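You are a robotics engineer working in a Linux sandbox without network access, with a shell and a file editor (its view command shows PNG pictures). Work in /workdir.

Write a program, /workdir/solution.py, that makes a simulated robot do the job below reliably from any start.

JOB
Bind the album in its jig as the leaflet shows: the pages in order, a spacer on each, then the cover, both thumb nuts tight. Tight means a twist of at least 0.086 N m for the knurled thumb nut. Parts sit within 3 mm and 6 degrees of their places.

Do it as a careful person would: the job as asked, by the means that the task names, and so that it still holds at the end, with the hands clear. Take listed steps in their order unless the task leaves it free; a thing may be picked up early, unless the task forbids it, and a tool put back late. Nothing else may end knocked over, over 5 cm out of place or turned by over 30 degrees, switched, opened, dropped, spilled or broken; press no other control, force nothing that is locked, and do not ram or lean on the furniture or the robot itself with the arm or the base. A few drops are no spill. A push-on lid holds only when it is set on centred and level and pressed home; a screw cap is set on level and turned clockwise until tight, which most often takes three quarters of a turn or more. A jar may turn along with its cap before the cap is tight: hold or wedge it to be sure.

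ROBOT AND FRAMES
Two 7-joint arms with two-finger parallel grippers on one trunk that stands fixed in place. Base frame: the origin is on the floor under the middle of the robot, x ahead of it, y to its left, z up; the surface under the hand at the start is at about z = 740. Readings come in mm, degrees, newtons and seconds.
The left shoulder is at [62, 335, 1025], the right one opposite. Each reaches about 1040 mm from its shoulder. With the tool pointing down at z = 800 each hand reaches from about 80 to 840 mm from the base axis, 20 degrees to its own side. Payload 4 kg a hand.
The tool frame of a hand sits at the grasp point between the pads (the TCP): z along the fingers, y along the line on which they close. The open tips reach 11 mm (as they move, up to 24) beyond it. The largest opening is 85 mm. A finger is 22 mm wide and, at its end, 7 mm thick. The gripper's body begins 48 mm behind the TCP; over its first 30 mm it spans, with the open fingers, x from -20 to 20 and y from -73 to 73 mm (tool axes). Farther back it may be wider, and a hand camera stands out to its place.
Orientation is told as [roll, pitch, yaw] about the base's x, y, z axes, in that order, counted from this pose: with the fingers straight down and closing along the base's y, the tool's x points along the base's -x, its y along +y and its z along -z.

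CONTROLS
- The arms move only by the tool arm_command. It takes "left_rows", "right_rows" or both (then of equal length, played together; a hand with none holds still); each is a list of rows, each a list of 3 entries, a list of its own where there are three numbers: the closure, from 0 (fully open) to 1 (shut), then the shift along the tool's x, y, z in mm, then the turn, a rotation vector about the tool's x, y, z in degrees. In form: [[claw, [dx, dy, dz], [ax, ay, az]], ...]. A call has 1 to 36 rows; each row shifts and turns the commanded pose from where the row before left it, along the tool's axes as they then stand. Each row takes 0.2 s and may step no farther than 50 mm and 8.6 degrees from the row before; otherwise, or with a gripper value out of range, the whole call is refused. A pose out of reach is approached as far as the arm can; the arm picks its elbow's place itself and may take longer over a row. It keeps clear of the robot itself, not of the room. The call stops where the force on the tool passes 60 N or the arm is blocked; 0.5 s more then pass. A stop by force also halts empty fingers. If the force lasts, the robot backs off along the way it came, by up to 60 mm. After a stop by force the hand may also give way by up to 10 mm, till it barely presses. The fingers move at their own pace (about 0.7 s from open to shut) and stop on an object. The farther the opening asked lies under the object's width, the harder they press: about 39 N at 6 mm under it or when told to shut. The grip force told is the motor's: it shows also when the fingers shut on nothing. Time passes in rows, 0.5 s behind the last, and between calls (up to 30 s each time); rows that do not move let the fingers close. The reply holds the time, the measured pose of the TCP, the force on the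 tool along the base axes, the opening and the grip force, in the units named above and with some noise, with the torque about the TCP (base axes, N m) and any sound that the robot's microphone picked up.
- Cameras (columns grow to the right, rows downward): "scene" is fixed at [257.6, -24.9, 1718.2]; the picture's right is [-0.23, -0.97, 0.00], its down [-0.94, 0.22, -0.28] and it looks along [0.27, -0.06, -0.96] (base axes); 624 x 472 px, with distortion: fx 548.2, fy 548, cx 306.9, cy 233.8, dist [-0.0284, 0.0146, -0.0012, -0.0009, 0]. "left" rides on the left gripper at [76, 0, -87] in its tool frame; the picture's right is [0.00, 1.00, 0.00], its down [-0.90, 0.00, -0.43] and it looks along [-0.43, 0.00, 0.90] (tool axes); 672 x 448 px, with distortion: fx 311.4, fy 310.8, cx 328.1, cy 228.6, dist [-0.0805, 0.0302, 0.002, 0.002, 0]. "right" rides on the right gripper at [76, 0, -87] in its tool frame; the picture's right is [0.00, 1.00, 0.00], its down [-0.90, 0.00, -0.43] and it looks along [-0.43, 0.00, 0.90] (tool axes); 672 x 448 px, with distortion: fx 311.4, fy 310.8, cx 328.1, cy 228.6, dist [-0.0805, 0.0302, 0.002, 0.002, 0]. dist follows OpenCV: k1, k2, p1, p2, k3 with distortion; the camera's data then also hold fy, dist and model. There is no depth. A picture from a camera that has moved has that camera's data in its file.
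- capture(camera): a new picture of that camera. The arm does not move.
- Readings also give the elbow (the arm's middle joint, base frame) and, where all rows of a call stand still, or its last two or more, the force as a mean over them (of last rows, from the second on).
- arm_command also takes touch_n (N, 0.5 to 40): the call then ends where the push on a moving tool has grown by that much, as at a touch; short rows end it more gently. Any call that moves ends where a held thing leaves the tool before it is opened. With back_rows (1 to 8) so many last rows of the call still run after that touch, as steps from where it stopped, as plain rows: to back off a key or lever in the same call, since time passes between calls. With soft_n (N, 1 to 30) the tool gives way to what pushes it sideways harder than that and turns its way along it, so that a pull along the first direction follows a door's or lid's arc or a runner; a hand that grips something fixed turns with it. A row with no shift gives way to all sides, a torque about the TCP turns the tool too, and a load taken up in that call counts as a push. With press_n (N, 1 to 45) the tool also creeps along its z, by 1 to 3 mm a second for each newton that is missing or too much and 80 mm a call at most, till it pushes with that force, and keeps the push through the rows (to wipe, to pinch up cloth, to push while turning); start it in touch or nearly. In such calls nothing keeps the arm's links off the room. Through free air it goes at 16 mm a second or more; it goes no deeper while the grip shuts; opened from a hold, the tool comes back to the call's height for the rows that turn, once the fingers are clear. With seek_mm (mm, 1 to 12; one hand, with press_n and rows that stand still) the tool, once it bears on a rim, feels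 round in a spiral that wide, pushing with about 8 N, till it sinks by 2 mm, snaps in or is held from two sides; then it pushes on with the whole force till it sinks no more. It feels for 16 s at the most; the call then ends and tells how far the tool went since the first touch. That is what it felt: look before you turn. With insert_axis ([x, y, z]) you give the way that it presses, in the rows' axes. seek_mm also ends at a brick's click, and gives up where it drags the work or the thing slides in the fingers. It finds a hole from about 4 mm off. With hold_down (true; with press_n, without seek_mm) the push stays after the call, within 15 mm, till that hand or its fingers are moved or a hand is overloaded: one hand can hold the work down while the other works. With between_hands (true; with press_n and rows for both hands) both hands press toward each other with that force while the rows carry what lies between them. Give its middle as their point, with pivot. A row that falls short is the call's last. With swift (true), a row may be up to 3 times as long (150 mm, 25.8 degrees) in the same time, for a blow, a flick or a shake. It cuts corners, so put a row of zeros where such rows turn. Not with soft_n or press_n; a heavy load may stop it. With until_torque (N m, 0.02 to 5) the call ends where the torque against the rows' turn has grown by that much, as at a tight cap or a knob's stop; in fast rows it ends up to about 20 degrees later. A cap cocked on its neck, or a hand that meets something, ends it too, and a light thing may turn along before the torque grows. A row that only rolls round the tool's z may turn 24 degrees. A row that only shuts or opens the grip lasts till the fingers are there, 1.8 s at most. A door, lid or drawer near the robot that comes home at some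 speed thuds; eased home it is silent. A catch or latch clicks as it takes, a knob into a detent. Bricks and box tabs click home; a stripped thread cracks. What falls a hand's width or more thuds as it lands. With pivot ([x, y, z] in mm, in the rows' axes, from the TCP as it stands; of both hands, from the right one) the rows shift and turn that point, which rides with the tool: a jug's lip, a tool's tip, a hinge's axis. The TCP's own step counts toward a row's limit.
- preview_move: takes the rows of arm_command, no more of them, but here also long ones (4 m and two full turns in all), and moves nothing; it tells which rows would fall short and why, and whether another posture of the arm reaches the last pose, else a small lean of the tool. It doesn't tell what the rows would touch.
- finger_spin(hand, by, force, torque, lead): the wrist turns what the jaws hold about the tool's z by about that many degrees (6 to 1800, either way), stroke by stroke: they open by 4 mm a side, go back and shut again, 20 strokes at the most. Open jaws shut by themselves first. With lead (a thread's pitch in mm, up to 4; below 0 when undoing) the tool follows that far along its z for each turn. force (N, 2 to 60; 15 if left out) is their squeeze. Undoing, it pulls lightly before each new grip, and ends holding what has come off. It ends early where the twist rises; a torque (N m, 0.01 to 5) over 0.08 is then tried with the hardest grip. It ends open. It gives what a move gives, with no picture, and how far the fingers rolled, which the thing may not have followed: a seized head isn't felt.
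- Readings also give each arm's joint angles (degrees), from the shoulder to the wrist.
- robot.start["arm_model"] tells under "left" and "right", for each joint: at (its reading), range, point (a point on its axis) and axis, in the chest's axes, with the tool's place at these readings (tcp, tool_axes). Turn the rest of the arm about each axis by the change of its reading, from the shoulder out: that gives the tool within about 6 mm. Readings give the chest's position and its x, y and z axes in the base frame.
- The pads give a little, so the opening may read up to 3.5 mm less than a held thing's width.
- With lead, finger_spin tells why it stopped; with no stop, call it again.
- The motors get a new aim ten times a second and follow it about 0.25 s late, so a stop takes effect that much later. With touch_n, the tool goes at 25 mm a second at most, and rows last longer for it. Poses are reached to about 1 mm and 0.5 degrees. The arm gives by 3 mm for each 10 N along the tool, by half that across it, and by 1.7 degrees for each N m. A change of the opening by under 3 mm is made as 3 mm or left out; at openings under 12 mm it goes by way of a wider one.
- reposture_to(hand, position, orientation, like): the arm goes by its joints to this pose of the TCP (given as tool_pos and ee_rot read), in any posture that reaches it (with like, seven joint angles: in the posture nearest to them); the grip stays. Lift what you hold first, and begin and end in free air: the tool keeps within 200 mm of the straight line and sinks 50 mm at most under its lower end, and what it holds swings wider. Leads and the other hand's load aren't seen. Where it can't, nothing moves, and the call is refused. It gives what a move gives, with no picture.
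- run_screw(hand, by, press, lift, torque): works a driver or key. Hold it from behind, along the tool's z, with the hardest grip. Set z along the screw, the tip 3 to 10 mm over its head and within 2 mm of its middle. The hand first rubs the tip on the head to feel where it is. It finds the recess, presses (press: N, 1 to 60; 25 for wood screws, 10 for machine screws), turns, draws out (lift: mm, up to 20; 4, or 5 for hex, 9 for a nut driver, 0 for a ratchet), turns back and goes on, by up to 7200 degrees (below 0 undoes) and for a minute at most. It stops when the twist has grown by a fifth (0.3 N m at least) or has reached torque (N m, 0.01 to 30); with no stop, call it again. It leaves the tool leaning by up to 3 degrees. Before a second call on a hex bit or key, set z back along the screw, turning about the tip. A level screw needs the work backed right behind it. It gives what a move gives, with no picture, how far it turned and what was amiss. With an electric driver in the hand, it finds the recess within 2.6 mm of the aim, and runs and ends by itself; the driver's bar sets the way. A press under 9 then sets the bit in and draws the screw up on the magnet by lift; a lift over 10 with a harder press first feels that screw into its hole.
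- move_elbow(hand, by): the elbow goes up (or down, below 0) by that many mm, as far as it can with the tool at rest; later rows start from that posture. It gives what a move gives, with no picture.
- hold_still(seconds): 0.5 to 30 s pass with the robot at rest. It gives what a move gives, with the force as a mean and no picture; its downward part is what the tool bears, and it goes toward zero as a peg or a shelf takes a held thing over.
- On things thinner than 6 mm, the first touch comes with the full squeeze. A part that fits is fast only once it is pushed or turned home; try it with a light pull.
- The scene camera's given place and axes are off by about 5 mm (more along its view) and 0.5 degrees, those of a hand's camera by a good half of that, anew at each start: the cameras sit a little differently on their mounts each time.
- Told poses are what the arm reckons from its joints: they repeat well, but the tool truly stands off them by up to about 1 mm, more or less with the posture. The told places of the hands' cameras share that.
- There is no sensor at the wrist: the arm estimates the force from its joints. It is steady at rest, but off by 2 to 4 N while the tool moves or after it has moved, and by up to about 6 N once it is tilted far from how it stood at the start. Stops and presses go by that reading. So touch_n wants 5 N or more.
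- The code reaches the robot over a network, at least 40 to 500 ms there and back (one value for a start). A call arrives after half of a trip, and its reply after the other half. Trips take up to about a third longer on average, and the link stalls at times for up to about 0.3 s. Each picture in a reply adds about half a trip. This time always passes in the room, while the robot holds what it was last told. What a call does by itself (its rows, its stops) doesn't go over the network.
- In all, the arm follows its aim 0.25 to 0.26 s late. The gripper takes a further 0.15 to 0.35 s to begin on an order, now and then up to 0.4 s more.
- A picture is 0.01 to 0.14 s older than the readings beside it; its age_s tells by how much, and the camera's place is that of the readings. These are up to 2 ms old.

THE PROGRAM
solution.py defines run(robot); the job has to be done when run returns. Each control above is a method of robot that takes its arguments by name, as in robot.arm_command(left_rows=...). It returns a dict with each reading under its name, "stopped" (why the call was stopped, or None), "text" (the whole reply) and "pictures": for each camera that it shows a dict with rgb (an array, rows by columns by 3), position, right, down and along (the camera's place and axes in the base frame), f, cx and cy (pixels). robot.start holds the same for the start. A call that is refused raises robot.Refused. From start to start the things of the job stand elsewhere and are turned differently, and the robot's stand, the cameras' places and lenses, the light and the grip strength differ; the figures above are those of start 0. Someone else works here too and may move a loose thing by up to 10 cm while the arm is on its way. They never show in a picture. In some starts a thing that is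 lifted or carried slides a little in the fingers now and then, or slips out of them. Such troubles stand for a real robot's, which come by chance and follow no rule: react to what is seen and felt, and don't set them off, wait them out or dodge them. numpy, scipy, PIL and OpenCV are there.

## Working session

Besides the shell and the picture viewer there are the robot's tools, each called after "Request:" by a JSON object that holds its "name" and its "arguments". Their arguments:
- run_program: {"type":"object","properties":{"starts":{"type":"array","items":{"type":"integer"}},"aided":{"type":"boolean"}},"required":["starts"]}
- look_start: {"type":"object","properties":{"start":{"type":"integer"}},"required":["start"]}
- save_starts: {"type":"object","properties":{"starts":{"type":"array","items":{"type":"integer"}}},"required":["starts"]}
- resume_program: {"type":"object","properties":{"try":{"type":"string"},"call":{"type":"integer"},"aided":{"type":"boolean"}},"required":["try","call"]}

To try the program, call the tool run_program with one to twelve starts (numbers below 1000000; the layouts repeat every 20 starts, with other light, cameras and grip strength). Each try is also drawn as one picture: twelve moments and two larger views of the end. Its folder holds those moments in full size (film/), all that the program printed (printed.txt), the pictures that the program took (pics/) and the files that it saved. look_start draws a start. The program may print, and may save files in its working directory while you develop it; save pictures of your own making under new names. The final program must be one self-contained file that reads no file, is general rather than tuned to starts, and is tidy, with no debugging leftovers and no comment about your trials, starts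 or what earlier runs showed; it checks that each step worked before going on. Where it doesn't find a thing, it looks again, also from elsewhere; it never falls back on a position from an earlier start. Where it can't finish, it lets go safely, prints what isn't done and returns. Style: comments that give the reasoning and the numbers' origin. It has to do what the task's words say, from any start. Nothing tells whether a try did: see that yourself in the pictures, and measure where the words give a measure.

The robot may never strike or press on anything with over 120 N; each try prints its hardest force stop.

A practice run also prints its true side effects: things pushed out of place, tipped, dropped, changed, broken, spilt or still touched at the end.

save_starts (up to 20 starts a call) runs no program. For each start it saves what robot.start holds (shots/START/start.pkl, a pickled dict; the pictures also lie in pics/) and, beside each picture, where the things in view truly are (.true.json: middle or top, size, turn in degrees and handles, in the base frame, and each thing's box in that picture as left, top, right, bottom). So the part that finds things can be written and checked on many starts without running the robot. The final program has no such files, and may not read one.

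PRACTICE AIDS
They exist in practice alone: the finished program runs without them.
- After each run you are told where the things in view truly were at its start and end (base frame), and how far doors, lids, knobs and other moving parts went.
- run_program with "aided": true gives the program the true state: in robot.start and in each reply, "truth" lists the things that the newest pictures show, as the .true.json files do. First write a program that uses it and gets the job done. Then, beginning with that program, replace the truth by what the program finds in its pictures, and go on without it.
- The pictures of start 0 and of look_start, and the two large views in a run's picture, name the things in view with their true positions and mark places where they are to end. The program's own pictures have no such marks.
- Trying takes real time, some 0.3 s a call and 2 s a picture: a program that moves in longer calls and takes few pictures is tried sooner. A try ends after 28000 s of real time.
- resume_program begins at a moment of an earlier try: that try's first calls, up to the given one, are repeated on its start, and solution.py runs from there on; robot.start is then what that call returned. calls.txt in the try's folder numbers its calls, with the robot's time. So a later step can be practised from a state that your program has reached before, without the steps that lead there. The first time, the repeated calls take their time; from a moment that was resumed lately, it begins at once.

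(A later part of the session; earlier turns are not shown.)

```bash
cd /workdir && cat src/a_see.py
```

```text
"""Bind the album: pages, spacers and cover onto the two posts, then both thumb nuts.

Everything is found with the hand cameras: first roughly, by colour in a picture
flattened onto the table, then exactly, by fitting the thing's edges. Each step
begins with a fresh look and is repeated till its result is seen and felt, which
also deals with things that were moved or have slipped from the fingers.

Lengths are in mm and angles in degrees; a pose is a 4 x 4 matrix in the base frame.
"""
from collections import namedtuple
from contextlib import suppress
from itertools import product

import cv2
import numpy as np
from scipy.spatial.transform import Rotation


# ---------------------------------------------------------------- geometry

inverse = np.linalg.inv


def shift(x=0.0, y=0.0, z=0.0):
    pose = np.eye(4)
    pose[:3, 3] = x, y, z
    return pose


def turn(x=0.0, y=0.0, z=0.0):
    """The pose that turns by this rotation vector."""
    pose = np.eye(4)
    pose[:3, :3] = Rotation.from_rotvec([x, y, z], degrees=True).as_matrix()
    return pose


def nudge(step):
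    """The pose of three shifts and three turns."""
    return shift(*step[:3]) @ turn(*step[3:])


def step_between(a, b):
    """The three shifts and three turns that lead from one pose to the other."""
    step = inverse(a) @ b
    return np.r_[place(step), Rotation.from_matrix(step[:3, :3]).as_rotvec(degrees=True)]


def carry(pose, points):
    return np.asarray(points, float) @ pose[:3, :3].T + pose[:3, 3]


def place(pose):
    return pose[:3, 3]


def heading(pose):
    return np.degrees(np.arctan2(pose[1, 0], pose[0, 0]))


def tilt(pose):
    return np.degrees(np.arccos(np.clip(pose[2, 2], -1, 1)))


def bank(pose):
    """How far a part leans about its long axis."""
    return np.degrees(np.arcsin(pose[2, 1]))


def level(position, yaw=0.0):
    return shift(*position) @ turn(z=yaw)


def unit(vectors):
    return vectors / np.maximum(np.linalg.norm(vectors, axis=-1, keepdims=True), 1e-9)


def half_turn(angle):
    """The same direction, counted from -180 to 180."""
    return (angle + 180) % 360 - 180


def apart(a, b):
    """Distance of two poses on the table's plane."""
    return np.linalg.norm(a[:2, 3] - b[:2, 3])


# ---------------------------------------------------------------- the things

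# Colours are log ratios to the grey-blue mat, which cancels exposure and colour
# cast: (red - green, blue - green, green) as measured in pictures of many lights,
# then the spread of each. Brass mirrors its surroundings, hence its wide spread.
MATERIALS = {
    "mat": ((0.0, 0.0, 0.0), (0.04, 0.04, 0.15)),
    "plate": ((0.02, -0.02, -0.45), (0.04, 0.04, 0.15)),
    "pink": ((0.40, 0.0, 0.2), (0.06, 0.05, 0.15)),
    "green": ((-0.13, -0.21, 0.52), (0.04, 0.05, 0.15)),
    "yellow": ((0.15, -0.68, 0.5), (0.05, 0.1, 0.12)),
    "teal": ((-0.55, -0.01, -0.24), (0.12, 0.06, 0.15)),
    "brown": ((0.37, -0.38, -0.27), (0.06, 0.05, 0.2)),
    "cream": ((0.11, -0.2, 0.5), (0.04, 0.07, 0.15)),
    "wood": ((0.21, -0.3, 0.25), (0.05, 0.05, 0.15)),
    "brass": ((0.26, -0.85, -0.2), (0.07, 0.2, 0.35)),
}


class Outline:
    """Points on the edges of something flat, with what lies inside of each.

    An edge weighs by the root of its length, so that two long edges alone (a rail)
    do not pass for a strip with ends and holes.
    """

    SPACING = 2.0

    def __init__(self):
        self.rows = []

    def line(self, a, b, z, wall, material):
        """An edge from a to b with the material on its left and a wall under it."""
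        a, b = np.array(a, float), np.array(b, float)
        count = max(2, int(np.linalg.norm(b - a) / self.SPACING))
        du, dv = unit(b - a)
        for s in (np.arange(count) + 0.5) / count:
            self.rows.append(([*(a + s * (b - a)), z], [dv, -du, 0], wall, material, count ** -0.5))

    def hole(self, u, wall, material):
        count = 20
        for a in np.arange(count) * 2 * np.pi / count:
            c, s = np.cos(a), np.sin(a)
            self.rows.append(([u + HOLE_RADIUS * c, HOLE_RADIUS * s, 0], [-c, -s, 0], wall, material, count ** -0.5))

    def edges(self, eye):
        """Points, tangents, outward normals, doubt (mm), materials and weights, as seen from eye.

        Where the wall under an edge shows, either of its rims may be the one that
        stands out, so the middle is taken and the wall's width counts as doubt.
        """
        points, normals, wall, materials, weights = (np.array(column) for column in zip(*self.rows))
        facing = np.maximum((unit(eye - points) * normals).sum(1), 0)
        points[:, 2] -= wall / 2 * (facing > 0)
        return points, np.cross([0, 0, 1], normals), normals, wall * facing / 2, materials, weights


def cylinder_edges(eye, u, radius, bottom, top):
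    """The silhouette of an upright brass cylinder, in the form of Outline.edges."""
    toward = eye[:2] - [u, 0]
    bearing = np.arctan2(toward[1], toward[0])
    graze = np.arccos(min(1.0, radius / np.linalg.norm(toward)))
    rows = []
    for a in np.linspace(-np.pi, np.pi, max(16, int(5 * radius)), endpoint=False):
        normal = np.array([np.cos(bearing + a), np.sin(bearing + a), 0])
        # Near side: the rim farther from the eye's height bounds the picture.
        for z, outward in ((top, 1), (bottom, -1)):
            if (abs(a) < graze) != (outward * (eye[2] - z) > 0):
                rows.append(([u, 0, z] + radius * normal, np.cross([0, 0, 1], normal),
                             normal + [0, 0, outward]))
    if graze > 0.3:
        for a in (bearing - graze, bearing + graze):
            normal = np.array([np.cos(a), np.sin(a), 0])
            for z in np.arange(bottom + 1, top, 2.0):
                rows.append(([u, 0, z] + radius * normal, [0, 0, 1], normal))
    points, tangents, normals = (np.array(column, float) for column in zip(*rows))
    return (points, tangents, normals, *(np.full(len(rows), value) for value in (0.1, "brass", len(rows) ** -0.5)))


def join_edges(*sets):
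    return tuple(np.concatenate(column) for column in zip(*sets))


# Measured on close pictures and by touch. A part's frame lies on its top face,
# midway between its holes; u (x) runs along the spine and v (y) points off it.
POST_U = 36.0
HOLE_RADIUS = 3.0
POST_RADIUS = 2.4
POST_HEIGHT = 26.0      # over the back cover
BACK_OVER_MAT = 12.0
RAIL_OVER_MAT = 10.0
PHOTO_HEIGHT = 3.0
PHOTO_V = (-43.0, -11.0)   # with 1 mm to spare, as a finger may catch the page's edge at -46 instead
NUT_RADIUS = 9.0
NUT_HEIGHT = 12.0


class Part:
    """A page, a spacer or the cover: a flat piece with two holes.

    It reaches from -half to half in u, and from low to 8 in v. A page has a photo, and
    at u = tab a tab of 26 by 8 on its free edge; the cover has a band along its spine.
    """

    def __init__(self, name, material, thickness, half=58.0, low=-46.0, tab=None, band=None, holes=(-POST_U, POST_U)):
        self.name, self.material, self.thickness = name, material, thickness
        self.half, self.low, self.high, self.tab = half, low, 8.0, tab
        self.symmetric = low == -self.high
        self.has_photo = tab is not None
        spine = band or material
        self.outline = outline = Outline()
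        r = 3.0   # the corners are rounded
        high = self.high

        def edge(a, b, inside):
            outline.line(a, b, 0, thickness, inside)

        edge((half - r, high), (r - half, high), spine)
        for u in holes:
            outline.hole(u, thickness, spine)
        ends = [(low + r, -10, material), (-8, high - r, band)] if band else [(low + r, high - r, material)]
        for v0, v1, inside in ends:
            edge((half, v0), (half, v1), inside)
            edge((-half, v1), (-half, v0), inside)
        # Patches (material, u0, u1, v0, v1) make the template of the rough search.
        if self.has_photo:
            edge((r - half, low), (tab - 14, low), material)
            edge((tab + 14, low), (half - r, low), material)
            edge((tab - 10, low - 8), (tab + 10, low - 8), material)
            self.patches = [(material, -half, half, -11, high), (material, tab - 13, tab + 13, low - 8, low),
                            (material, -half, -44, low, high), (material, 44, half, low, high)]
        else:
            edge((r - half, low), (half - r, low), material)
            self.patches = [(spine, -half, half, -8, high)]
        if band:
            self.patches += [(material, -half, -34, low, -9), (material, 34, half, low, -9)]
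        self.box = (-half, half, low - 8 * self.has_photo, high)
        self.corners = [(u, v, -thickness) for u in (-half, half) for v in (low, high)]
        self.middle = np.array([0, (low + high) / 2, 0])

    def edges(self, eye):
        return self.outline.edges(eye)

    def span(self, u):
        """From where to where in v the fingers meet the part when they stand at u."""
        on_tab = self.has_photo and abs(u - self.tab) < 24
        return self.low - 8 * on_tab, self.high


class Jig:
    """The plate with its corner brackets, and the back cover with the posts; its frame is a part's."""

    name = "jig"
    symmetric = False
    middle = np.array([0, -19.0, 0])
    box = (-75, 75, -78, 40)
    patches = [("cream", -56, 56, -44, 6), ("plate", -75, 75, 17, 40), ("plate", -75, 75, -78, -55)]

    def __init__(self):
        self.outline = outline = Outline()
        # One quarter, measured on close pictures, is mirrored about the plate's middle at v = -19.
        for su in (-1, 1):
            for sv in (-1, 1):
                def edge(a, b, z, wall, material):
                    ends = [(su * u, sv * v - 19) for u, v in (a, b)]
                    outline.line(*ends[::su * sv], z, wall, material)
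                edge((75.8, 0), (75.8, 58), -3.5, 9, "plate")
                edge((74, 59.7), (0, 59.7), -3.5, 9, "plate")
                edge((65.5, 9), (65.5, 33), -0.5, 3, "wood")
                edge((64, 34.5), (40, 34.5), -0.5, 3, "wood")
                edge((58, 0), (58, 6), 0, 3, "cream")
                edge((36, 27), (0, 27), 0, 3, "cream")

    def edges(self, eye):
        return join_edges(self.outline.edges(eye),
                          *(cylinder_edges(eye, u, POST_RADIUS, 0, POST_HEIGHT - 1.5) for u in (-POST_U, POST_U)))


class Nut:
    """A thumb nut; its frame lies in its middle, z along its axis."""

    name = "nut"
    symmetric = True
    box = (-9, 9, -9, 9)
    patches = [("brass", -7, 7, -7, 7)]


JIG, NUT = Jig(), Nut()
PINK = Part("pink page", "pink", 2.0, tab=36.0)
GREEN = Part("green page", "green", 2.0, tab=0.0)
YELLOW = Part("yellow page", "yellow", 2.0, tab=-36.0)
SPACER = Part("spacer", "brown", 3.0, half=56.0, low=-8.0)
COVER = Part("cover", "teal", 3.0, band="brown")
ALBUM = Part("album", "teal", 3.0, band="brown", holes=())   # the cover with nuts over its holes
LEAFLET_ORDER = (PINK, SPACER, GREEN, SPACER, YELLOW, SPACER, COVER)


# ---------------------------------------------------------------- seeing

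def fingertip(opening):
    """How far the tips reach beyond the TCP: they swing on 57 mm links, 11 to 24.3 mm."""
    return np.sqrt(57.15 ** 2 - (opening / 2 - 5.6) ** 2) - 32.85


def log_colour(rgb):
    """(red - green, blue - green, green) in logs; the 8 tames the grain of dark pixels."""
    r, g, b = np.moveaxis(np.log(np.asarray(rgb, np.float32) + 8), -1, 0)
    return np.stack([r - g, b - g, g], -1)


Match = namedtuple("Match", "points pixels across doubt weights due")
Blob = namedtuple("Blob", "middle length width heading")


def plane(middle, half, cell):
    """Points on a level grid that reaches half cells either way."""
    steps = np.arange(-half, half + 1) * cell
    return np.stack(np.meshgrid(steps, steps, [0.0], indexing="ij"), -1)[:, :, 0] + middle


def camera_pose(picture):
    pose = shift(*picture["position"])
    axes = np.array([picture["right"], picture["down"], picture["along"]], float).T
    pose[:3, :3] = Rotation.from_matrix(axes).as_matrix()
    return pose


class View:
    """One picture of a hand camera. mount is that camera's error on its hand, shared by its views."""

    def __init__(self, picture, camera_in_tool, opening, mount):
        self.rgb = cv2.GaussianBlur(picture["rgb"].astype(np.float32), (0, 0), 0.7)
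        self.focal = np.array([picture["f"], picture.get("fy", picture["f"])])
        self.centre = np.array([picture["cx"], picture["cy"]])
        self.distortion = np.array(picture.get("dist", np.zeros(5)), float)
        self.told, self.mount = camera_pose(picture), mount
        self.tool = self.told @ inverse(camera_in_tool)
        self.free = self.past_fingers(opening)
        self.colours = log_colour(self.rgb)
        self.mat = self.mat_colour()
        self.likeness = self.material_maps()

    def camera(self, mount=None):
        return self.told @ nudge(self.mount if mount is None else mount)

    def project(self, points, mount=None):
        """The pixels of points in the base frame, by OpenCV's lens model."""
        q = carry(inverse(self.camera(mount)), points)
        depth = np.maximum(q[..., 2], 1.0)
        x, y = q[..., 0] / depth, q[..., 1] / depth
        k1, k2, p1, p2, k3 = self.distortion
        r2 = np.minimum(x * x + y * y, 3.0)   # the lens model holds inside the picture only
        gain = 1 + r2 * (k1 + r2 * (k2 + r2 * k3))
        return np.stack([x * gain + 2 * p1 * x * y + p2 * (r2 + 2 * x * x),
                         y * gain + p1 * (r2 + 2 * y * y) + 2 * p2 * x * y], -1) * self.focal + self.centre

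    @staticmethod
    def sample(image, pixels):
        pixels = np.clip(pixels, -9, 9999).astype(np.float32)
        return cv2.remap(image, pixels[..., 0], pixels[..., 1], cv2.INTER_LINEAR)

    def past_fingers(self, opening):
        """1 where the picture shows the room, 0 where it shows the gripper."""
        free = np.ones(self.rgb.shape[:2], np.float32)
        inner, tip = opening / 2, fingertip(opening)
        # Two boxes a side, from the gripper's given sizes with a little to spare.
        pad = [(x, inner + y, z) for x in (-11.5, 11.5) for y, z in
               ((0, tip), (8.5, tip), (0, tip - 38), (15, tip - 38))]
        links = [(x, y, z) for x in (-20, 20) for y, z in
                 ((inner + 2, tip - 40), (inner + 28, tip - 40), (5, -62), (75, -62))]
        for side in (-1, 1):
            for solid in (pad, links):
                corners = self.project(carry(self.tool, np.array(solid) * [1, side, 1]))
                cv2.fillConvexPoly(free, cv2.convexHull(corners.astype(np.int32)), 0)
        return cv2.erode(free, np.ones((5, 5), np.uint8), borderValue=0)

    def mat_colour(self):
        """The mat is the commonest hue among the bluer pixels of middling brightness."""
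        colours = self.colours[::3, ::3][self.free[::3, ::3] > 0]
        colours = colours[colours[:, 2] > np.percentile(colours[:, 2], 90) - 0.7]
        warmth = colours[:, 0] - colours[:, 1]
        cold, warm = np.percentile(warmth, [10, 90])
        if warm - cold > 0.25:   # wood is in view, which is warmer than the mat by 0.5
            colours = colours[warmth < warm - 0.2]
        bins = np.arange(-0.5, 0.5, 0.02)
        counts = cv2.GaussianBlur(np.histogram2d(colours[:, 0], colours[:, 1], [bins, bins])[0], (0, 0), 1)
        hue = bins[list(np.unravel_index(counts.argmax(), counts.shape))] + 0.01
        return np.median(colours[np.abs(colours[:, :2] - hue).max(1) < 0.04], 0)

    def material_maps(self):
        """For each material and pixel, 0 to 1: near its colour, and no nearer to another's.

        Each colour is tried in shade and in light. Where it would run into white,
        its spread in brightness is lost in the white too, or a bright mat would pass for it.
        """
        white = max(235, np.percentile(self.rgb[::3, ::3], 99))
        misfit = {}
        for material, (ratio, spread) in MATERIALS.items():
            red, blue, green = self.mat + ratio
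            tries = []
            for light in (-0.25, -0.1, 0.05):
                rgb = np.exp(green + light + np.array([red, 0, blue])) - 8
                lost = np.clip(np.log(max(rgb[1], white) / white), 0, spread[2] - 0.05)
                off = (self.colours - log_colour(np.clip(rgb, 0, white))) / np.float32(spread - np.array([0, 0, lost]))
                tries.append(np.einsum("ijk,ijk->ij", off, off))
            misfit[material] = np.min(tries, 0)
        least = np.min(list(misfit.values()), 0)
        return {material: np.exp(-m / 18 - (m - least) / 4) * self.free for material, m in misfit.items()}

    def search(self, shape, around, radius):
        """Rough poses of a shape at the height of around, as (score, pose), the best first.

        The score is the share of the shape that has its colours, less the share of
        a ring round it that has them too.
        """
        cell = 2.0 if radius < 150 or shape is NUT else 3.0
        u0, u1, v0, v1 = shape.box
        mid = np.array([(u0 + u1) / 2, (v0 + v1) / 2, 0])
        half = int((np.hypot(u1 - u0, v1 - v0) / 2 + 10) / cell)
        grid = plane(around, int(radius / cell) + half, cell)
        pixels = self.project(grid)
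        maps = {m: self.sample(self.likeness[m], pixels) for m in {patch[0] for patch in shape.patches}}
        local = plane(0, half, cell)
        best, best_yaw = np.full(grid.shape[:2], -1.0, np.float32), np.zeros(grid.shape[:2])
        yaws = [0] if shape is NUT else range(-90, 90, 6) if shape.symmetric or shape is JIG else range(-180, 180, 6)
        for yaw in yaws:
            u, v, _ = np.moveaxis(carry(turn(z=-yaw), local) + mid, -1, 0)

            def within(a0, a1, b0, b1, margin=0):
                return (u >= a0 - margin) & (u <= a1 + margin) & (v >= b0 - margin) & (v <= b1 + margin)

            ring = within(*shape.box, 9) & ~within(*shape.box, 4)
            score = 0
            for material, image in maps.items():
                inside = np.any([within(*patch[1:]) for patch in shape.patches if patch[0] == material], 0)
                template = inside / inside.sum() - (material != "plate") * ring / ring.sum()
                template = np.float32(template / len(maps))
                score = score + cv2.filter2D(image, -1, template, borderType=cv2.BORDER_CONSTANT)
            best_yaw[score > best] = yaw
            best = np.maximum(best, score)
        best[np.linalg.norm(grid - around, axis=-1) > radius] = -1
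        found = []
        while best.max() > 0.25 and len(found) < 8:
            at = np.unravel_index(best.argmax(), best.shape)
            pose = level(grid[at], best_yaw[at]) @ shift(*-mid)
            found.append((best[at], pose))
            u, v, _ = np.moveaxis(carry(inverse(pose), grid) - mid, -1, 0)
            best[(np.abs(u) < (u1 - u0) * 0.8) & (np.abs(v) < (v1 - v0) * 0.8)] = -1
        return found

    def brass_blob(self, near):
        """The brass beside a point, flattened onto that point's height, or None.

        Brass lacks more blue than wood or card do even in shade (0.8 and up, against
        0.4). Where it mirrors a lamp it is white; other gaps are closed by taking the hull.
        """
        cell, half = 0.4, 80
        grid = plane(near, half, cell)
        pixels = self.project(grid)
        _, blue, light = np.moveaxis(self.sample(self.colours, pixels) - self.mat, -1, 0)
        glint = (light > 0.4) & (self.sample(self.rgb, pixels)[..., 1] > 225)
        brass = ((blue < -0.57) | glint) & (self.sample(self.free, pixels) > 0.99)
        brass = cv2.morphologyEx(brass.astype(np.uint8), cv2.MORPH_OPEN, np.ones((3, 3), np.uint8))
        brass = cv2.morphologyEx(brass, cv2.MORPH_CLOSE, np.ones((9, 9), np.uint8))
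        blobs = []
        for contour in cv2.findContours(brass.T.copy(), cv2.RETR_EXTERNAL, cv2.CHAIN_APPROX_SIMPLE)[0]:
            m = cv2.moments(cv2.convexHull(contour))
            if m["m00"] * cell ** 2 > 80:   # a post shows less, a nut twice that and more
                spread, axes = np.linalg.eigh(np.array([[m["mu20"], m["mu11"]], [m["mu11"], m["mu02"]]]) / m["m00"])
                width, length = 4 * cell * np.sqrt(spread)   # of the ellipse with these moments
                middle = grid[0, 0] + np.array([m["m10"], m["m01"], 0]) * cell / m["m00"]
                blobs.append(Blob(middle, length, width, np.degrees(np.arctan2(axes[1, 1], axes[0, 1]))))
        return min(blobs, key=lambda blob: np.linalg.norm(blob.middle - near), default=None)

    def match(self, shape, pose, reach):
        """Look across each of the shape's edges, reach mm either way, for where its material ends.

        Gives the model points, the edge pixels found, their normals, their doubt in
        pixels, their weights, and the weight that a perfect match would have.
        """
        eye = place(inverse(pose) @ self.camera())
        points, tangents, normals, doubt, materials, weights = shape.edges(eye)
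        pixels, ahead, outside = (self.project(carry(pose, p)) for p in (points, points + tangents, points + normals))
        across = unit(ahead - pixels) @ [[0, 1], [-1, 0]]
        across *= np.sign((across * (outside - pixels)).sum(1))[:, None]
        scale = self.focal[0] / np.linalg.norm(eye)   # pixels a mm
        span = max(2.0, reach * scale)
        offsets = np.arange(-np.ceil(span) - 3, np.ceil(span) + 3.1, 0.5)
        line = pixels[:, None] + offsets[None, :, None] * across[:, None]
        like = np.zeros(line.shape[:2], np.float32)
        for material in set(materials):
            like[materials == material] = self.sample(self.likeness[material], line[materials == material])
        rgb, free = self.sample(self.rgb, line), self.sample(self.free, line)
        contrast = np.linalg.norm(rgb[:, 8:-4] - rgb[:, 4:-8], axis=-1)
        inner, outer = np.maximum(like[:, :-12], like[:, 2:-10]), like[:, 12:]
        offsets = offsets[6:-6]
        score = (np.sqrt(contrast) * inner * (1 - 0.7 * outer) * (free[:, 4:-8] * free[:, 8:-4] > 0.99)
                 * np.exp(-0.5 * (offsets / span) ** 2))
        # The colours choose the edge; the steepest spot beside it gives its place.
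        near = np.abs(offsets - offsets[score.argmax(1)][:, None]) <= 1.5
        peak = (contrast * near).argmax(1)
        weight = np.maximum(contrast - 0.6 * contrast[np.arange(len(peak)), peak][:, None], 0)
        weight *= np.abs(offsets - offsets[peak][:, None]) <= 2
        offset = (weight * offsets).sum(1) / np.maximum(weight.sum(1), 1e-6)
        seen = free[:, free.shape[1] // 2] > 0.99
        good = seen & (score.max(1) > 0.7)
        # At least half of the outline has to be in view for a full mark.
        return Match(points[good], (pixels + offset[:, None] * across)[good], across[good],
                     np.hypot(0.35, doubt[good] * scale), weights[good], max(weights[seen].sum(), weights.sum() / 2))


ANYHOW = (20, 20, 20, 15, 15, 15)       # how far a fit may leave its guess: mm and degrees
UPRIGHT = (20, 20, 20, 0.01, 0.01, 15)
FLAT = (20, 20, 0.01, 0.01, 0.01, 15)
FIXED = (0.001,) * 6
MOUNT_ERROR = np.array([3, 3, 8, 0.4, 0.4, 0.4])   # as the robot's description gives it: most along the view
FROM_AFAR = (10, 6, 4, 2, 1, 1)         # mm either way in which edges are sought, round by round, after a poor guess


def fit(views, shape, guess, slack=ANYHOW, reaches=(6, 4, 2, 1, 1), calibrate=False):
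    """The pose that lays the shape's edges on the pictures', and the share of them that agree.

    With calibrate, the camera's error on its mount is solved for as well, and kept.
    """
    mount = views[0].mount
    # All points of a picture share the error of the arm's told pose, about a dozen
    # times what their number suggests; the mount's prior is raised to match.
    prior = np.r_[slack, MOUNT_ERROR / 12] if calibrate else np.array(slack, float)
    x = np.r_[np.zeros(6), mount] if calibrate else np.zeros(6)

    def posed(x):
        return guess @ shift(*shape.middle) @ nudge(x[:6]) @ shift(*-shape.middle)

    def misses(x):
        pose, error = posed(x), x[6:] if calibrate else mount
        return np.concatenate([((view.project(carry(pose, m.points), error) - m.pixels) * m.across).sum(1) / m.doubt
                               for view, m in zip(views, matches)])

    # Gauss-Newton steps, with edges sought ever nearer and stray ones weighed down.
    for reach in reaches:
        matches = [view.match(shape, posed(x), reach) for view in views]
        if sum(len(m.points) for m in matches) < 12:
            return guess, 0.0
        for _ in range(4):
            miss = misses(x)
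            slope = np.stack([(misses(x + 0.01 * e) - miss) / 0.01 for e in np.eye(len(x))], 1)
            weight = 1 / (1 + (miss / (1.5 * reach)) ** 2) ** 2
            x = x - np.linalg.solve(slope.T @ (slope * weight[:, None]) + np.diag(prior ** -2.0),
                                    slope.T @ (weight * miss) + x / prior ** 2)
        if calibrate:
            mount[:] = x[6:]
    agreed = np.concatenate([m.weights for m in matches])[np.abs(misses(x)) < 2.5]
    return posed(x), agreed.sum() / sum(m.due for m in matches)


def fit_nut(above, aside, near):
    """The pose of a nut from a picture straight above it and one from beside that, or None."""
    for _ in range(2):
        blobs = above.brass_blob(near), aside.brass_blob(near)
        if None in blobs:
            return None
        # The two rays through the blobs' middles cross in the nut's.
        rays = [place(view.camera()) - blob.middle for view, blob in zip((above, aside), blobs)]
        slopes = [ray / ray[2] for ray in rays]
        closing = slopes[0] - slopes[1]
        near = blobs[0].middle + slopes[0] * (closing @ (blobs[1].middle - blobs[0].middle)) / (closing @ closing)
    blob = blobs[0]
    if not (14 < blob.length < 24 and blob.width > 9):
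        return None
    # From above, a standing nut is round; a lying one is 18 by 12 and has its axis the short way.
    if blob.length > 1.22 * blob.width:
        return level(near, blob.heading + 90) @ turn(y=90)
    # On its cap, it shows the dark hole in its foot.
    top = plane(near + [0, 0, NUT_HEIGHT / 2], 14, 0.5)
    radius = np.linalg.norm(top - top[14, 14], axis=-1)
    light = np.mean([view.sample(view.colours, view.project(top))[..., 2] for view in (above, aside)], 0)
    on_cap = np.median(light[radius < 2]) < np.median(light[(radius > 4) & (radius < 6.5)]) - 0.25
    return shift(*near) @ turn(x=180 * on_cap)
```

```bash
cd /workdir && cat src/b_move.py
```

```text
# ---------------------------------------------------------------- moving

class Setback(Exception):
    """A step has failed; another look and another try may cure it."""


DOWN = turn(x=180)          # fingers down and closing along y, the camera on the far side
WRIST_BEHIND_TCP = 309.0    # from the arm's model, as is the shoulder's place
# The wrist gets from 243 to 733 mm from the shoulder. Nearly folded, the arm is apt to
# swing into another posture, so it comes that near only where it must.
FOLDED, NEAR, FAR = 255.0, 300.0, 705.0
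FINGER_HALF_WIDTH = 11.0
WIDE = 85.0
TOUCH = 6.0                 # N: just over the drift of the force estimate
POSTURE = [0, 20, 0, 90, 0, 70, 0]   # elbow up, and the wrist's roll in the middle of its range
STILL = [np.zeros(6)] * 2   # rows in which the lagging arm comes to rest


def pointing(yaw=0.0, lean=0.0):
    """The tool's attitude. A lean tips the fingers toward the camera's side and draws the wrist back."""
    return turn(z=yaw) @ DOWN @ turn(y=lean)


def raised(pose, by):
    return shift(z=by) @ pose


def at_height(pose, z):
    return raised(pose, z - pose[2, 3])


def tip_height(tool, opening):
    """The height of the fingers' lowest corner."""
    return min(carry(tool, [(sx * FINGER_HALF_WIDTH, sy * (opening / 2 + 3), fingertip(opening))
                            for sx in (-1, 1) for sy in (-1, 1)])[:, 2])


def tool_yaw(tool):
    return np.degrees(np.arctan2(tool[0, 1], -tool[1, 1]))


class Hand:
    """One arm with its gripper and camera. Both hands share the latest readings."""

    def __init__(self, robot, name, readings):
        self.robot, self.name, self.readings = robot, name, readings
        self.side = 1 if name == "left" else -1
        self.shoulder = np.array([62, 335 * self.side, 1025])
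        self.park = shift(330, 480 * self.side, 1050) @ DOWN
        self.camera_in_tool = inverse(self.pose) @ camera_pose(readings["pictures"][name])
        self.mount = np.zeros(6)
        self.asked = WIDE       # the opening last ordered
        self.load = None        # the pose, in the tool's frame, of what should be in the fingers
        self.load_width = 0.0
        self.astray = True      # the arm's posture is unknown, or has just failed to give a pose

    def reading(self, key):
        return self.readings[f"{self.name}_{key}"]

    def note(self, reply):
        self.readings.update(reply)
        return reply["stopped"]

    @property
    def pose(self):
        pose = shift(*self.reading("tool_pos"))
        # The robot counts its angles from the pose with the camera on the near side.
        pose[:3, :3] = Rotation.from_euler("xyz", self.reading("ee_rot"), degrees=True).as_matrix()
        return pose @ turn(y=180)

    @property
    def holding(self):
        """The pads give by up to 3.5 mm; fingers that have closed on air stand narrower."""
        return self.load is not None and abs(self.reading("width") - self.load_width) < 3.5

    @property
    def twisted(self):
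        """Has one of the joints that roll the shoulder, the upper arm or the forearm wandered off?"""
        return np.abs(self.reading("joint angles")[0:6:2]).max() > 90

    def wrist(self, pose):
        """Where the wrist is, from the shoulder, with the tool at this pose."""
        return carry(pose, [0, 0, -WRIST_BEHIND_TCP]) - self.shoulder

    def reaches(self, *poses, near=NEAR):
        return all(near < np.linalg.norm(self.wrist(pose)) < FAR for pose in poses)

    def camera_at(self, eye, attitude):
        """The tool's pose, in this attitude, that has the camera at eye."""
        return shift(*(eye - place(attitude @ self.camera_in_tool))) @ attitude

    def look(self):
        picture = self.robot.capture(camera=self.name)["pictures"][self.name]
        return View(picture, self.camera_in_tool, self.reading("width"), self.mount)

    def play(self, steps, **options):
        """Run rows, each a shift and a turn in the tool's axes; tells why they stopped, if they did."""
        closure = float(np.clip(1 - self.asked / WIDE, 0, 1))
        rows = [[closure, [float(v) for v in step[:3]], [float(v) for v in step[3:]]] for step in steps]
        stopped = None
        while rows and not stopped:
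            stopped = self.note(self.robot.arm_command(**{f"{self.name}_rows": rows[:36]}, **options))
            del rows[:36]
        if self.load is not None and not self.holding:
            raise Setback("the fingers do not hold it")
        return stopped

    def path(self, goals, stride):
        """Poses a row apart on straight lines. The yaw goes the way round that keeps the last joint in range."""
        poses = [self.pose]
        roll = -self.side * self.reading("joint angles")[6]   # counted so that it grows with the yaw
        for goal in goals:
            here = poses[-1]
            yaw = tool_yaw(here)
            swing = half_turn(roll + tool_yaw(goal) - yaw) - roll
            roll += swing
            start, end = (turn(z=-tool_yaw(pose)) @ shift(*-place(pose)) @ pose for pose in (here, goal))
            tipping, way = step_between(start, end)[3:], place(goal) - place(here)
            # A row may turn by 8.6 degrees.
            count = int(max(np.linalg.norm(way) / stride, (abs(swing) + np.linalg.norm(tipping)) / 8.4)) + 1
            poses += [level(place(here) + s * way, yaw + s * swing) @ start @ turn(*s * tipping)
                      for s in np.arange(1, count + 1) / count]
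        return poses

    def steps_through(self, goals, stride):
        """Rows along the path, which is bent outward where it would pass close by the shoulder."""
        poses = self.path(goals, stride)
        wrists = np.array([self.wrist(pose) for pose in poses])
        near = min(NEAR, *np.linalg.norm(wrists[[0, -1]], axis=1)) - 10
        out = wrists * [1, 1, 0]
        lack = np.sqrt(np.maximum(near ** 2 - wrists[:, 2] ** 2, 0)) - np.linalg.norm(out, axis=1)
        bends = unit(out) * np.maximum(lack, 0)[:, None]
        poses = self.path([shift(*bend) @ pose for bend, pose in zip(bends[1:], poses[1:])], stride)
        return [step_between(a, b) for a, b in zip(poses, poses[1:])]

    def miss(self, goal):
        """How far the tool is from a pose; a degree counts as a millimetre."""
        return np.linalg.norm(step_between(self.pose, goal).reshape(2, 3), axis=1).max()

    def move(self, *goals, stride=45.0, opening=None, within=2.0):
        """Go through free air. A move lands within about 1 mm, a long one worse; a poor landing is made again."""
        if opening is not None:
            self.asked = opening
        for _ in range(4):
            stopped = self.play(self.steps_through(goals, stride) + STILL)
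            goals = goals[-1:]
            if stopped or self.miss(goals[0]) < within:
                break
        if stopped or self.miss(goals[0]) > 2.0:
            self.astray = True
            raise Setback(f"the {self.name} arm did not get there ({stopped or 'out of reach'})")

    def feel(self, goal, force=TOUCH):
        """Creep down toward a pose; true if something was touched on the way.

        The arm lags, so a touch in the last few millimetres shows only as a shortfall.
        """
        stopped = self.play(self.steps_through([goal], 2.0), touch_n=force)
        return stopped is not None or self.pose[2, 3] > goal[2, 3] + 2

    def open(self, opening):
        self.asked, self.load = min(opening, WIDE), None
        self.play(STILL)

    def grip(self, pose, width):
        """Close on the thing at this pose; from 6 mm under its width on, the fingers press with their full force."""
        self.asked, self.load, self.load_width = width - 8, inverse(self.pose) @ pose, width
        self.play(np.zeros((3, 6)))

    def take_posture(self):
        """Swing round by the joints, high up and well clear of the other arm and the leaflet."""
        spot = [400, 370 * self.side, 1050]
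        self.play(self.steps_through([raised(self.pose, 40), shift(*(spot - place(self.pose))) @ self.pose], 45.0))
        self.note(self.robot.reposture_to(hand=self.name, position=spot, orientation=[0, 0, 180], like=POSTURE))
        self.astray = False
```

```bash
cd /workdir && sed -n 1,380p src/c_job.py
```

```text
# ---------------------------------------------------------------- the job

TABLE_Z = 740.0             # roughly; the jig's height is then felt
MAT_THICKNESS = 8.0
MAT_U, MAT_V = (-205, 125), (-419, 381)   # the mat's extent in the jig's frame
LEANS = (0, 12, 20, 28)
GRIP_UNDER = 4.0            # how far the tips go below a part that lies free
OVERTRAVEL = 8.0            # how far a touch is aimed beyond its mark: the arm lags and gives
END_U = 54.0                # here the fingers hold a spacer by its very end, beyond a page's photo
DRAG = 35.0                 # the fingers slip by about half of this, and so stay on the spacer
EXACT = 0.45                # mm: a landing good enough for the posts
# The tips of the posts guide a hole from about 1 mm off, and arm and camera together may err
# by twice that. So after two misses, spots on two rings round the post are tried.
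AIMS = ((0, 0), (0, 0), (1.2, 0), (-1.2, 0), (0, 1.2), (0, -1.2),
        (1.5, 1.5), (-1.5, -1.5), (1.5, -1.5), (-1.5, 1.5), (2.4, 0), (-2.4, 0), (0, 2.4), (0, -2.4))
NUT_WIDTH = 2 * NUT_RADIUS
NUT_ENTRY = 3.2             # a nut sinks this far onto the post before its thread takes
TIPS_OVER_FOOT = 3.5        # the pads creep 2 mm down a nut that they push on
THREAD_PITCH = 0.8          # M5
STROKE_YAW, STROKE = 150.0, 240.0   # the right wrist rolls freely from 150 down to -90 degrees
HOLD_DOWN = 8.0             # N: keeps the loose album from riding up over the jig's 3 mm brackets
TIPPING_YAW = 90.0          # the right wrist then leans out to its own side
TIGHT = 0.17                # N m: twice what is asked, as the wrist's estimate is coarse
SQUEEZE = 30.0              # N: two pads on the 9 mm radius then pass that twist even at a friction of a third
TRIES = 20


def on_its_side(nut):
    return 45 < tilt(nut) < 135


class Job:
    """The steps of the binding, and what is known of the work so far."""

    def __init__(self, robot):
        self.robot = robot
        readings = dict(robot.start)
        self.left, self.right = Hand(robot, "left", readings), Hand(robot, "right", readings)
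        self.jig = None         # on the back cover's top, midway between the posts
        self.stacked = []
        self.felt_top = None    # the height of the stack, as last felt
        self.fastened = []      # the u of each post whose nut is tight
        self.overviews = []     # the pictures of the last survey
        self.sightings = {}     # for each shape, the rough poses that they show
        self.picky = True       # false when a search has failed twice: doubtful sightings then count too
        self.last_seen = None   # where the thing now in work is believed to be
        self.failed_grips = []  # in this step; None stands for a drag

    # ---- heights and places

    @property
    def mat_z(self):
        return self.jig[2, 3] - BACK_OVER_MAT

    @property
    def post_top(self):
        return self.jig[2, 3] + POST_HEIGHT

    @property
    def stack_top(self):
        return self.jig[2, 3] + sum(part.thickness for part in self.stacked)

    def in_jig(self, pose):
        return place(inverse(self.jig) @ pose)

    def floor_under(self, point):
        u, v, _ = carry(inverse(self.jig), point)
        return self.mat_z - MAT_THICKNESS * (not (MAT_U[0] < u < MAT_U[1] and MAT_V[0] < v < MAT_V[1]))

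    def post(self, u):
        return level(carry(self.jig, (u, 0, POST_HEIGHT)))

    def can_take(self, hand, *tools):
        """In reach, and with the camera well short of the leaflet, which rises some 200 mm behind the posts."""
        return all(hand.reaches(tool, near=FOLDED) and self.in_jig(tool @ hand.camera_in_tool)[0] < 150
                   for tool in tools)

    def bring(self, hand, goal, opening=WIDE):
        """Take an empty hand to a pose over the work, the other one out of its way."""
        other = self.left if hand is self.right else self.right
        if apart(other.pose, other.park) > 30:
            other.move(raised(other.pose, 40), other.park)
        hand.move(goal, opening=opening)

    def rise(self, hand):
        """Straight up, till the fingers clear the posts and any nut on them."""
        lack = self.post_top + NUT_HEIGHT + 8 - tip_height(hand.pose, 0)
        if lack > 0:
            hand.move(raised(hand.pose, lack), stride=15)

    def overlook(self, hand, target, height, leans=(15, 25, 35, 45)):
        """A picture from this far above, the target in the middle of what the fingers leave free."""
        for lean in leans:
            back = height * np.tan(np.radians(lean - 11))   # that middle is 11 degrees off the tool's z
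            goal = hand.camera_at(np.array(target) + [-back, 0, height], pointing(lean=lean))
            if hand.reaches(goal):
                break
        self.bring(hand, goal)
        return hand.look()

    def look_aside(self, hand):
        """A picture from beside the last one, for the two to tell a height; on the side that is easier to reach."""
        def strain(tool):
            return abs(np.linalg.norm(hand.wrist(tool)) - (NEAR + FAR) / 2) + FAR * (not self.can_take(hand, tool))

        hand.move(min(hand.pose @ shift(y=70), hand.pose @ shift(y=-70), key=strain))
        return hand.look()

    def feel_height(self, spot, highest, lowest, force=TOUCH):
        """Come down on a spot with the right hand's shut fingers, and give the height at which they touch."""
        hand, opening = self.right, 0.0
        attitude = shift(*spot[:2]) @ pointing(heading(self.jig)) @ shift(z=-fingertip(opening))
        self.bring(hand, raised(attitude, max(highest + 6, self.post_top + NUT_HEIGHT + 8)), opening)
        hand.move(raised(attitude, highest + 6), stride=15)
        touched = hand.feel(raised(attitude, lowest - OVERTRAVEL), force)
        height = tip_height(hand.pose, opening)
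        self.rise(hand)
        if not touched:
            raise Setback("nothing was felt where something should be")
        return height

    # ---- the jig and the cameras

    def find_jig(self):
        """Find the posts, and with them how the right camera sits on its hand."""
        hand = self.right
        height = TABLE_Z + MAT_THICKNESS + BACK_OVER_MAT
        # One picture from this high takes in the middle of the table; the others cover its corners.
        for x, y in ((560, -130), (450, 50), (620, -330), (620, 0), (420, -330)):
            hand.mount[:] = 0
            view = self.overlook(hand, (x, y, height), 460, leans=(20, 35))
            for score, guess in view.search(JIG, np.array([x, y, height]), 280)[:2]:
                if score > 0.45 and self.measure_jig(guess):
                    return True
        raise Setback("the jig was not found")

    def measure_jig(self, guess):
        """Take the exact pose of the jig; false if it is not at this guess."""
        hand, views = self.right, []
        # Seen from three sides, an error of the camera's place circles round the true spot.
        for yaw in (0, -90, 90):
            self.bring(hand, guess @ shift(0, -10, 72) @ pointing(yaw))
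            views.append(hand.look())
            if len(views) == 1:
                near, share = fit(views, JIG, guess, UPRIGHT, FROM_AFAR)
                if share < 0.4:
                    return False
                guess = at_height(near, guess[2, 3])
        pose, share = fit(views, JIG, guess, FLAT, FROM_AFAR, calibrate=True)
        if share < 0.6:
            return False
        # No turn about the vertical shows the camera's error in height; a touch does.
        self.jig = pose
        self.felt_top = self.feel_height(carry(pose, JIG.middle), pose[2, 3] + 5, pose[2, 3] - 10)
        self.jig, _ = fit(views, JIG, at_height(pose, self.felt_top), FLAT, calibrate=True)
        return True

    def calibrate_left(self):
        """The jig's place is known by now, so a look at it, while it is bare, tells how the left camera sits."""
        hand, views = self.left, []
        hand.mount[:] = 0
        for height, sideways in ((60, 0), (100, 50)):
            goals = [self.jig @ shift(0, sideways - 10, height) @ pointing(lean=lean) for lean in (*LEANS, 36)]
            self.bring(hand, next((goal for goal in goals if hand.reaches(goal)), goals[-1]))
            views.append(hand.look())
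        return fit(views, JIG, self.jig, FIXED, FROM_AFAR, calibrate=True)[1] > 0.45

    # ---- finding loose things

    def sight(self, view, shape, around, radius):
        """Rough poses of a shape, less what only looks like it: the floor, and the cover's brown band."""
        # A spacer that is found nowhere else may have fallen onto that band.
        covers = view.search(COVER, around, radius + 25) if shape is SPACER and self.picky else []
        return [(score, pose) for score, pose in view.search(shape, around, radius)
                if score > 0.35 and all(apart(pose, cover) > 12 for likely, cover in covers if likely > 0.5)
                and MAT_U[0] - 30 < self.in_jig(pose)[0] < MAT_U[1] + 80 and abs(self.in_jig(pose)[1]) < 600]

    def survey(self, sought, variant):
        """Note the rough places of the thing sought and of those needed later, from above each half of the mat."""
        found = {shape: [] for shape in (sought, *LEAFLET_ORDER[len(self.stacked):], NUT)}
        u, height = ((-50, 370), (-10, 300), (-110, 330))[variant % 3]
        self.overviews = []
        for v in (-210, 170):
            target = carry(self.jig, (u, v, 0))
            self.overviews.append(self.overlook(self.right, target, height))
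            for shape in found:
                found[shape] += self.sight(self.overviews[-1], shape, target - [0, 0, 6 * (shape is NUT)], 330)
        for shape, sightings in found.items():
            best = max([score for score, _ in sightings], default=0)
            sightings.sort(key=lambda s: -s[0])
            if shape is SPACER:   # of the convincing ones, the nearest to the jig comes first: it may be in the way
                sightings.sort(key=lambda s: apart(s[1], self.jig) if s[0] > 0.75 * best else np.inf)
            self.sightings[shape] = []
            for _, pose in sightings:
                if all(apart(pose, other) > 15 for other in self.sightings[shape]):
                    self.sightings[shape].append(pose)

    def locate(self, shape):
        """The exact pose of one such thing, the picture that shows it, and the hand that took that."""
        for variant in range(4):
            self.picky = variant < 2
            while self.last_seen is not None or self.sightings.get(shape):
                guess = self.sightings[shape].pop(0) if self.last_seen is None else self.last_seen
                self.last_seen = None
                # It may have been moved or have bounced: go on till it lies right under the camera.
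                for _ in range(3):
                    found = self.inspect_nut(guess) if shape is NUT else self.inspect_part(shape, guess)
                    if found is None:
                        break
                    if apart(found[0], guess) < 12:
                        self.last_seen = found[0]
                        return found
                    guess = found[0]
            if variant < 3:
                self.survey(shape, variant)
        raise Setback(f"no {shape.name} was found")

    # ---- pages, spacers and cover

    def grip_pose(self, part, lean, u=0.0, by_photo=False):
        """The tool's pose in the part's frame, and the width between the fingers."""
        low, high = PHOTO_V if by_photo else part.span(u)
        depth = GRIP_UNDER + part.thickness * (not by_photo)   # beside the photo, the tips stop on the page
        corner = FINGER_HALF_WIDTH * np.sin(np.radians(abs(lean)))
        # A leaning finger holds with its lower corner, so that is brought toward the middle.
        tips = shift(u + lean / 7, (low + high) / 2, corner - depth) @ pointing(lean=lean)
        return tips @ shift(z=-fingertip(high - low)), high - low

    def is_as_laid_out(self, part, pose):
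        """Does the part lie on the rails, with nothing gone wrong so far?"""
        height = pose[2, 3] - part.thickness - self.mat_z
        return tilt(pose) < 4 and abs(height - RAIL_OVER_MAT) < 4 and not self.failed_grips

    def spare(self, by_photo=False):
        """How much wider than a part the fingers open. Beside a photo, or where a grip has failed, room is short."""
        return 4 if by_photo or self.failed_grips else 10

    def choose_hand(self, part, pose, only=None):
        """The hand and the least lean with which both the part and the posts are in reach."""
        # On a bare top, upright fingertips ride up over a 2 mm edge; a corner of theirs does not.
        least = 0 if self.is_as_laid_out(part, pose) else 12
        for hand, leans in ((self.right, LEANS[:3]), (self.left, LEANS), (self.right, (*LEANS[3:], -12))):
            for lean in leans:
                grip, _ = self.grip_pose(part, lean)
                tools = raised(pose @ grip, 55), raised(self.jig @ grip, 55)
                if only in (None, hand) and abs(lean) >= least and self.can_take(hand, *tools):
                    return hand, lean
        raise Setback(f"the {part.name} lies out of reach")

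    def fit_part(self, view, part, guess):
        """A part that has fallen may lie at any height and aslant, so poor fits are begun again."""
        slack = (20, 20, 20, 3, 15, 15) if part.symmetric else ANYHOW   # a narrow strip hardly shows its roll
        eye = place(view.camera())
        middle = carry(guess, part.middle)
        best = guess, 0.0
        for roll, pitch in ((0, 0), (0, 12), (0, -12)) + ((22, 0), (-22, 0)) * (not part.symmetric):
            for z in (middle[2], self.mat_z + 3, self.post_top - 10, self.post_top + 2):
                centre = eye + (middle - eye) * (z - eye[2]) / (middle[2] - eye[2])
                start = level(centre, heading(guess)) @ turn(roll, pitch) @ shift(*-part.middle)
                pose, share = fit([view], part, start, slack, reaches=(7, 5, 3, 2, 1, 1))
                # Something narrower, like a rail, fits only where it would reach into the mat.
                sunk = max(self.floor_under(corner) - corner[2] for corner in carry(pose, part.corners))
                if share > best[1] and sunk < 6:
                    best = pose, share
                if best[1] > (0.85 if apart(best[0], self.jig) > 3 else 0.65):   # the posts hide some of the holes
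                    return best
        return best

    def inspect_part(self, part, guess):
        """A close look from over where it would be gripped."""
        guess = level(place(guess), heading(guess))
        hand, lean = self.choose_hand(part, guess)
        over = guess @ self.grip_pose(part, lean)[0]
        self.bring(hand, at_height(over, max(over[2, 3] + 55, self.post_top + 45)))
        view = hand.look()
        sightings = self.sight(view, part, carry(guess, part.middle), 125)
        # One right where it is expected comes first, as a second spacer may lie beside it.
        sightings.sort(key=lambda s: (apart(s[1], guess) > 6, apart(s[1], guess) / 300 - s[0]))
        for _, rough in sightings[:3]:
            pose, share = self.fit_part(view, part, rough)
            # In plain view nine tenths of the edges agree. By the posts, or half hidden, it may be two thirds.
            if share > (0.75 if self.picky and not self.is_on_album(pose) else 0.55):
                if part is SPACER and not (self.is_in_line(pose) or self.is_as_laid_out(part, pose)):
                    pose = self.refit_spacer(hand, view, pose)
                return pose, view, hand
        return None

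    def refit_spacer(self, hand, view, pose):
        """The height and the roll of a fallen spacer take a second picture. Its wall feigns up to 8 degrees."""
        both, share = fit([view, self.look_aside(hand)], SPACER, pose, reaches=FROM_AFAR)
        if share < 0.55:
            return pose
        return both if abs(bank(both)) > 8 else both @ turn(x=-bank(both))

    def clutter(self, view, tool, width, floor, spare=10):
        """The share of the fingers' landing places beside a thing that shows none of the floor's materials."""
        spots = [(x, side * (width / 2 + y), fingertip(width + spare))
                 for x in range(-12, 13, 2) for y in np.linspace(3, spare / 2 + 7, 4) for side in (-1, 1)]
        pixels = view.project(carry(tool, spots))[None]
        return 1 - np.minimum(2 * sum(view.sample(view.likeness[m], pixels) for m in floor), 1).mean()

    def close_in(self, hand, goal, pose, width, top, spare=10):
        """Lower the open fingers round the thing at pose, whose top is at this height, and grip it."""
        opening = width + spare
        hand.move(at_height(goal, hand.pose[2, 3]), opening=opening)
        hand.move(raised(goal, top + 4 - tip_height(goal, opening)), stride=15)
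        if hand.feel(goal):
            if tip_height(hand.pose, opening) > top + 1.5:
                raise Setback("a finger came down on something")
            # The tips rest on what the thing lies on; a light push keeps them down as they close.
            hand.play([np.r_[hand.pose[:3, :3].T @ [0, 0, -1.2], 0, 0, 0]])
        hand.grip(pose, width)

    def grip_costs(self, part, pose, view, lean):
        """How poor each grip is; 1 is a blocked finger. A grip is its u, and whether it is by the photo's edges."""
        # A finger may land on what lies lower than the part's top. But on a tab of the stack
        # it would lever that page off the posts.
        height = float(carry(pose, part.middle)[2] - self.mat_z)
        loose = [other.material for other in LEAFLET_ORDER[len(self.stacked):]]
        floor = ["mat"] + ["plate"] * (height > 8) + loose * (part is SPACER and height > 11)
        # The pads hold little of a photo. But that grip needs no room, and catches nothing under a fallen page.
        costs = {(0, True): 0.5 * self.is_as_laid_out(part, pose)} if part.has_photo else {}
        for u in (0, -8, 8, -16, 16, -24, 24) + (END_U * np.sign(lean),) * (part is SPACER):
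            grip, width = self.grip_pose(part, lean, u)
            astride_tab = part.has_photo and 4 < abs(u - part.tab) < 28
            leaning = abs(bank(pose)) > 15   # then its lower edge is down on the floor
            blocked = min(3 * self.clutter(view, pose @ grip, width, floor, self.spare()) + astride_tab + leaning, 1)
            costs[u, False] = blocked + abs(u) / 120
        return costs

    def pick_part(self, hand, part, pose, lean, choice):
        """Grip the part, and lift it over the posts' tips."""
        u, by_photo = choice
        grip, width = self.grip_pose(part, lean, u, by_photo)
        top, spare = carry(pose, (u, part.middle[1], PHOTO_HEIGHT * by_photo))[2], self.spare(by_photo)
        self.failed_grips.append(choice)   # till the part is on the posts
        self.close_in(hand, pose @ grip, pose, width, top, spare)
        hand.load[1, 3] = inverse(grip)[1, 3]   # the fingers have centred the part between them
        lowest = min(tip_height(hand.pose, width), *carry(pose, part.corners)[:, 2])
        hand.move(raised(hand.pose, max(self.post_top + 6 - lowest, 5)), stride=12)

    def drag_clear(self, hand, pose, lean):
        """With the shut fingers on its top, draw a spacer toward the bare front of the mat.

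        What hems it in runs the same way. Across that, the fingers would shove the board, which lies loose.
        """
        self.failed_grips.append(None)
        start = level(place(pose), heading(pose)) @ pointing(lean=lean) @ shift(z=-fingertip(0))
        start = raised(start, pose[2, 3] - tip_height(start, 0))
        hand.move(at_height(start, hand.pose[2, 3]), opening=0.0)
        hand.move(raised(start, 10), stride=15)
        if hand.feel(raised(start, -OVERTRAVEL - 4)):
            way = -DRAG * hand.pose[:3, :3].T @ self.jig[:3, 0]
            hand.play([np.r_[way / 10, 0, 0, 0]] * 10, press_n=TOUCH)
            self.last_seen = shift(*-DRAG / 2 * self.jig[:3, 0]) @ pose

    def see_in_hand(self, hand, part):
        """Note the part's pose in the hand as it is now: it may have slid."""
        view = hand.look()
        guess = view.tool @ hand.load
        slack = (20, 20, 20, 1, 15, 15) if part.symmetric else ANYHOW
        pose, share = fit([view], part, guess, slack)
        for step in ((8, 0, 0, 0, 0, 0), (-8, 0, 0, 0, 0, 0), (0, 0, 0, 0, 10, 0), (0, 0, 0, 0, -10, 0)):
            if share < 0.8:
                again = fit([view], part, guess @ nudge(step), slack, FROM_AFAR)
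                pose, share = max((pose, share), again, key=lambda f: f[1])
        if share < 0.55:
            raise Setback(f"the {part.name} is not seen in the hand")
        hand.load = inverse(view.tool) @ pose

    def thread_on_posts(self, hand, part):
        """Lower the held part over both posts and let it go there."""
        width = hand.load_width

        def tool_for(underside, aim):
            return at_height(self.jig @ shift(*aim), underside + part.thickness) @ inverse(hand.load)

        self.see_in_hand(hand, part)
```

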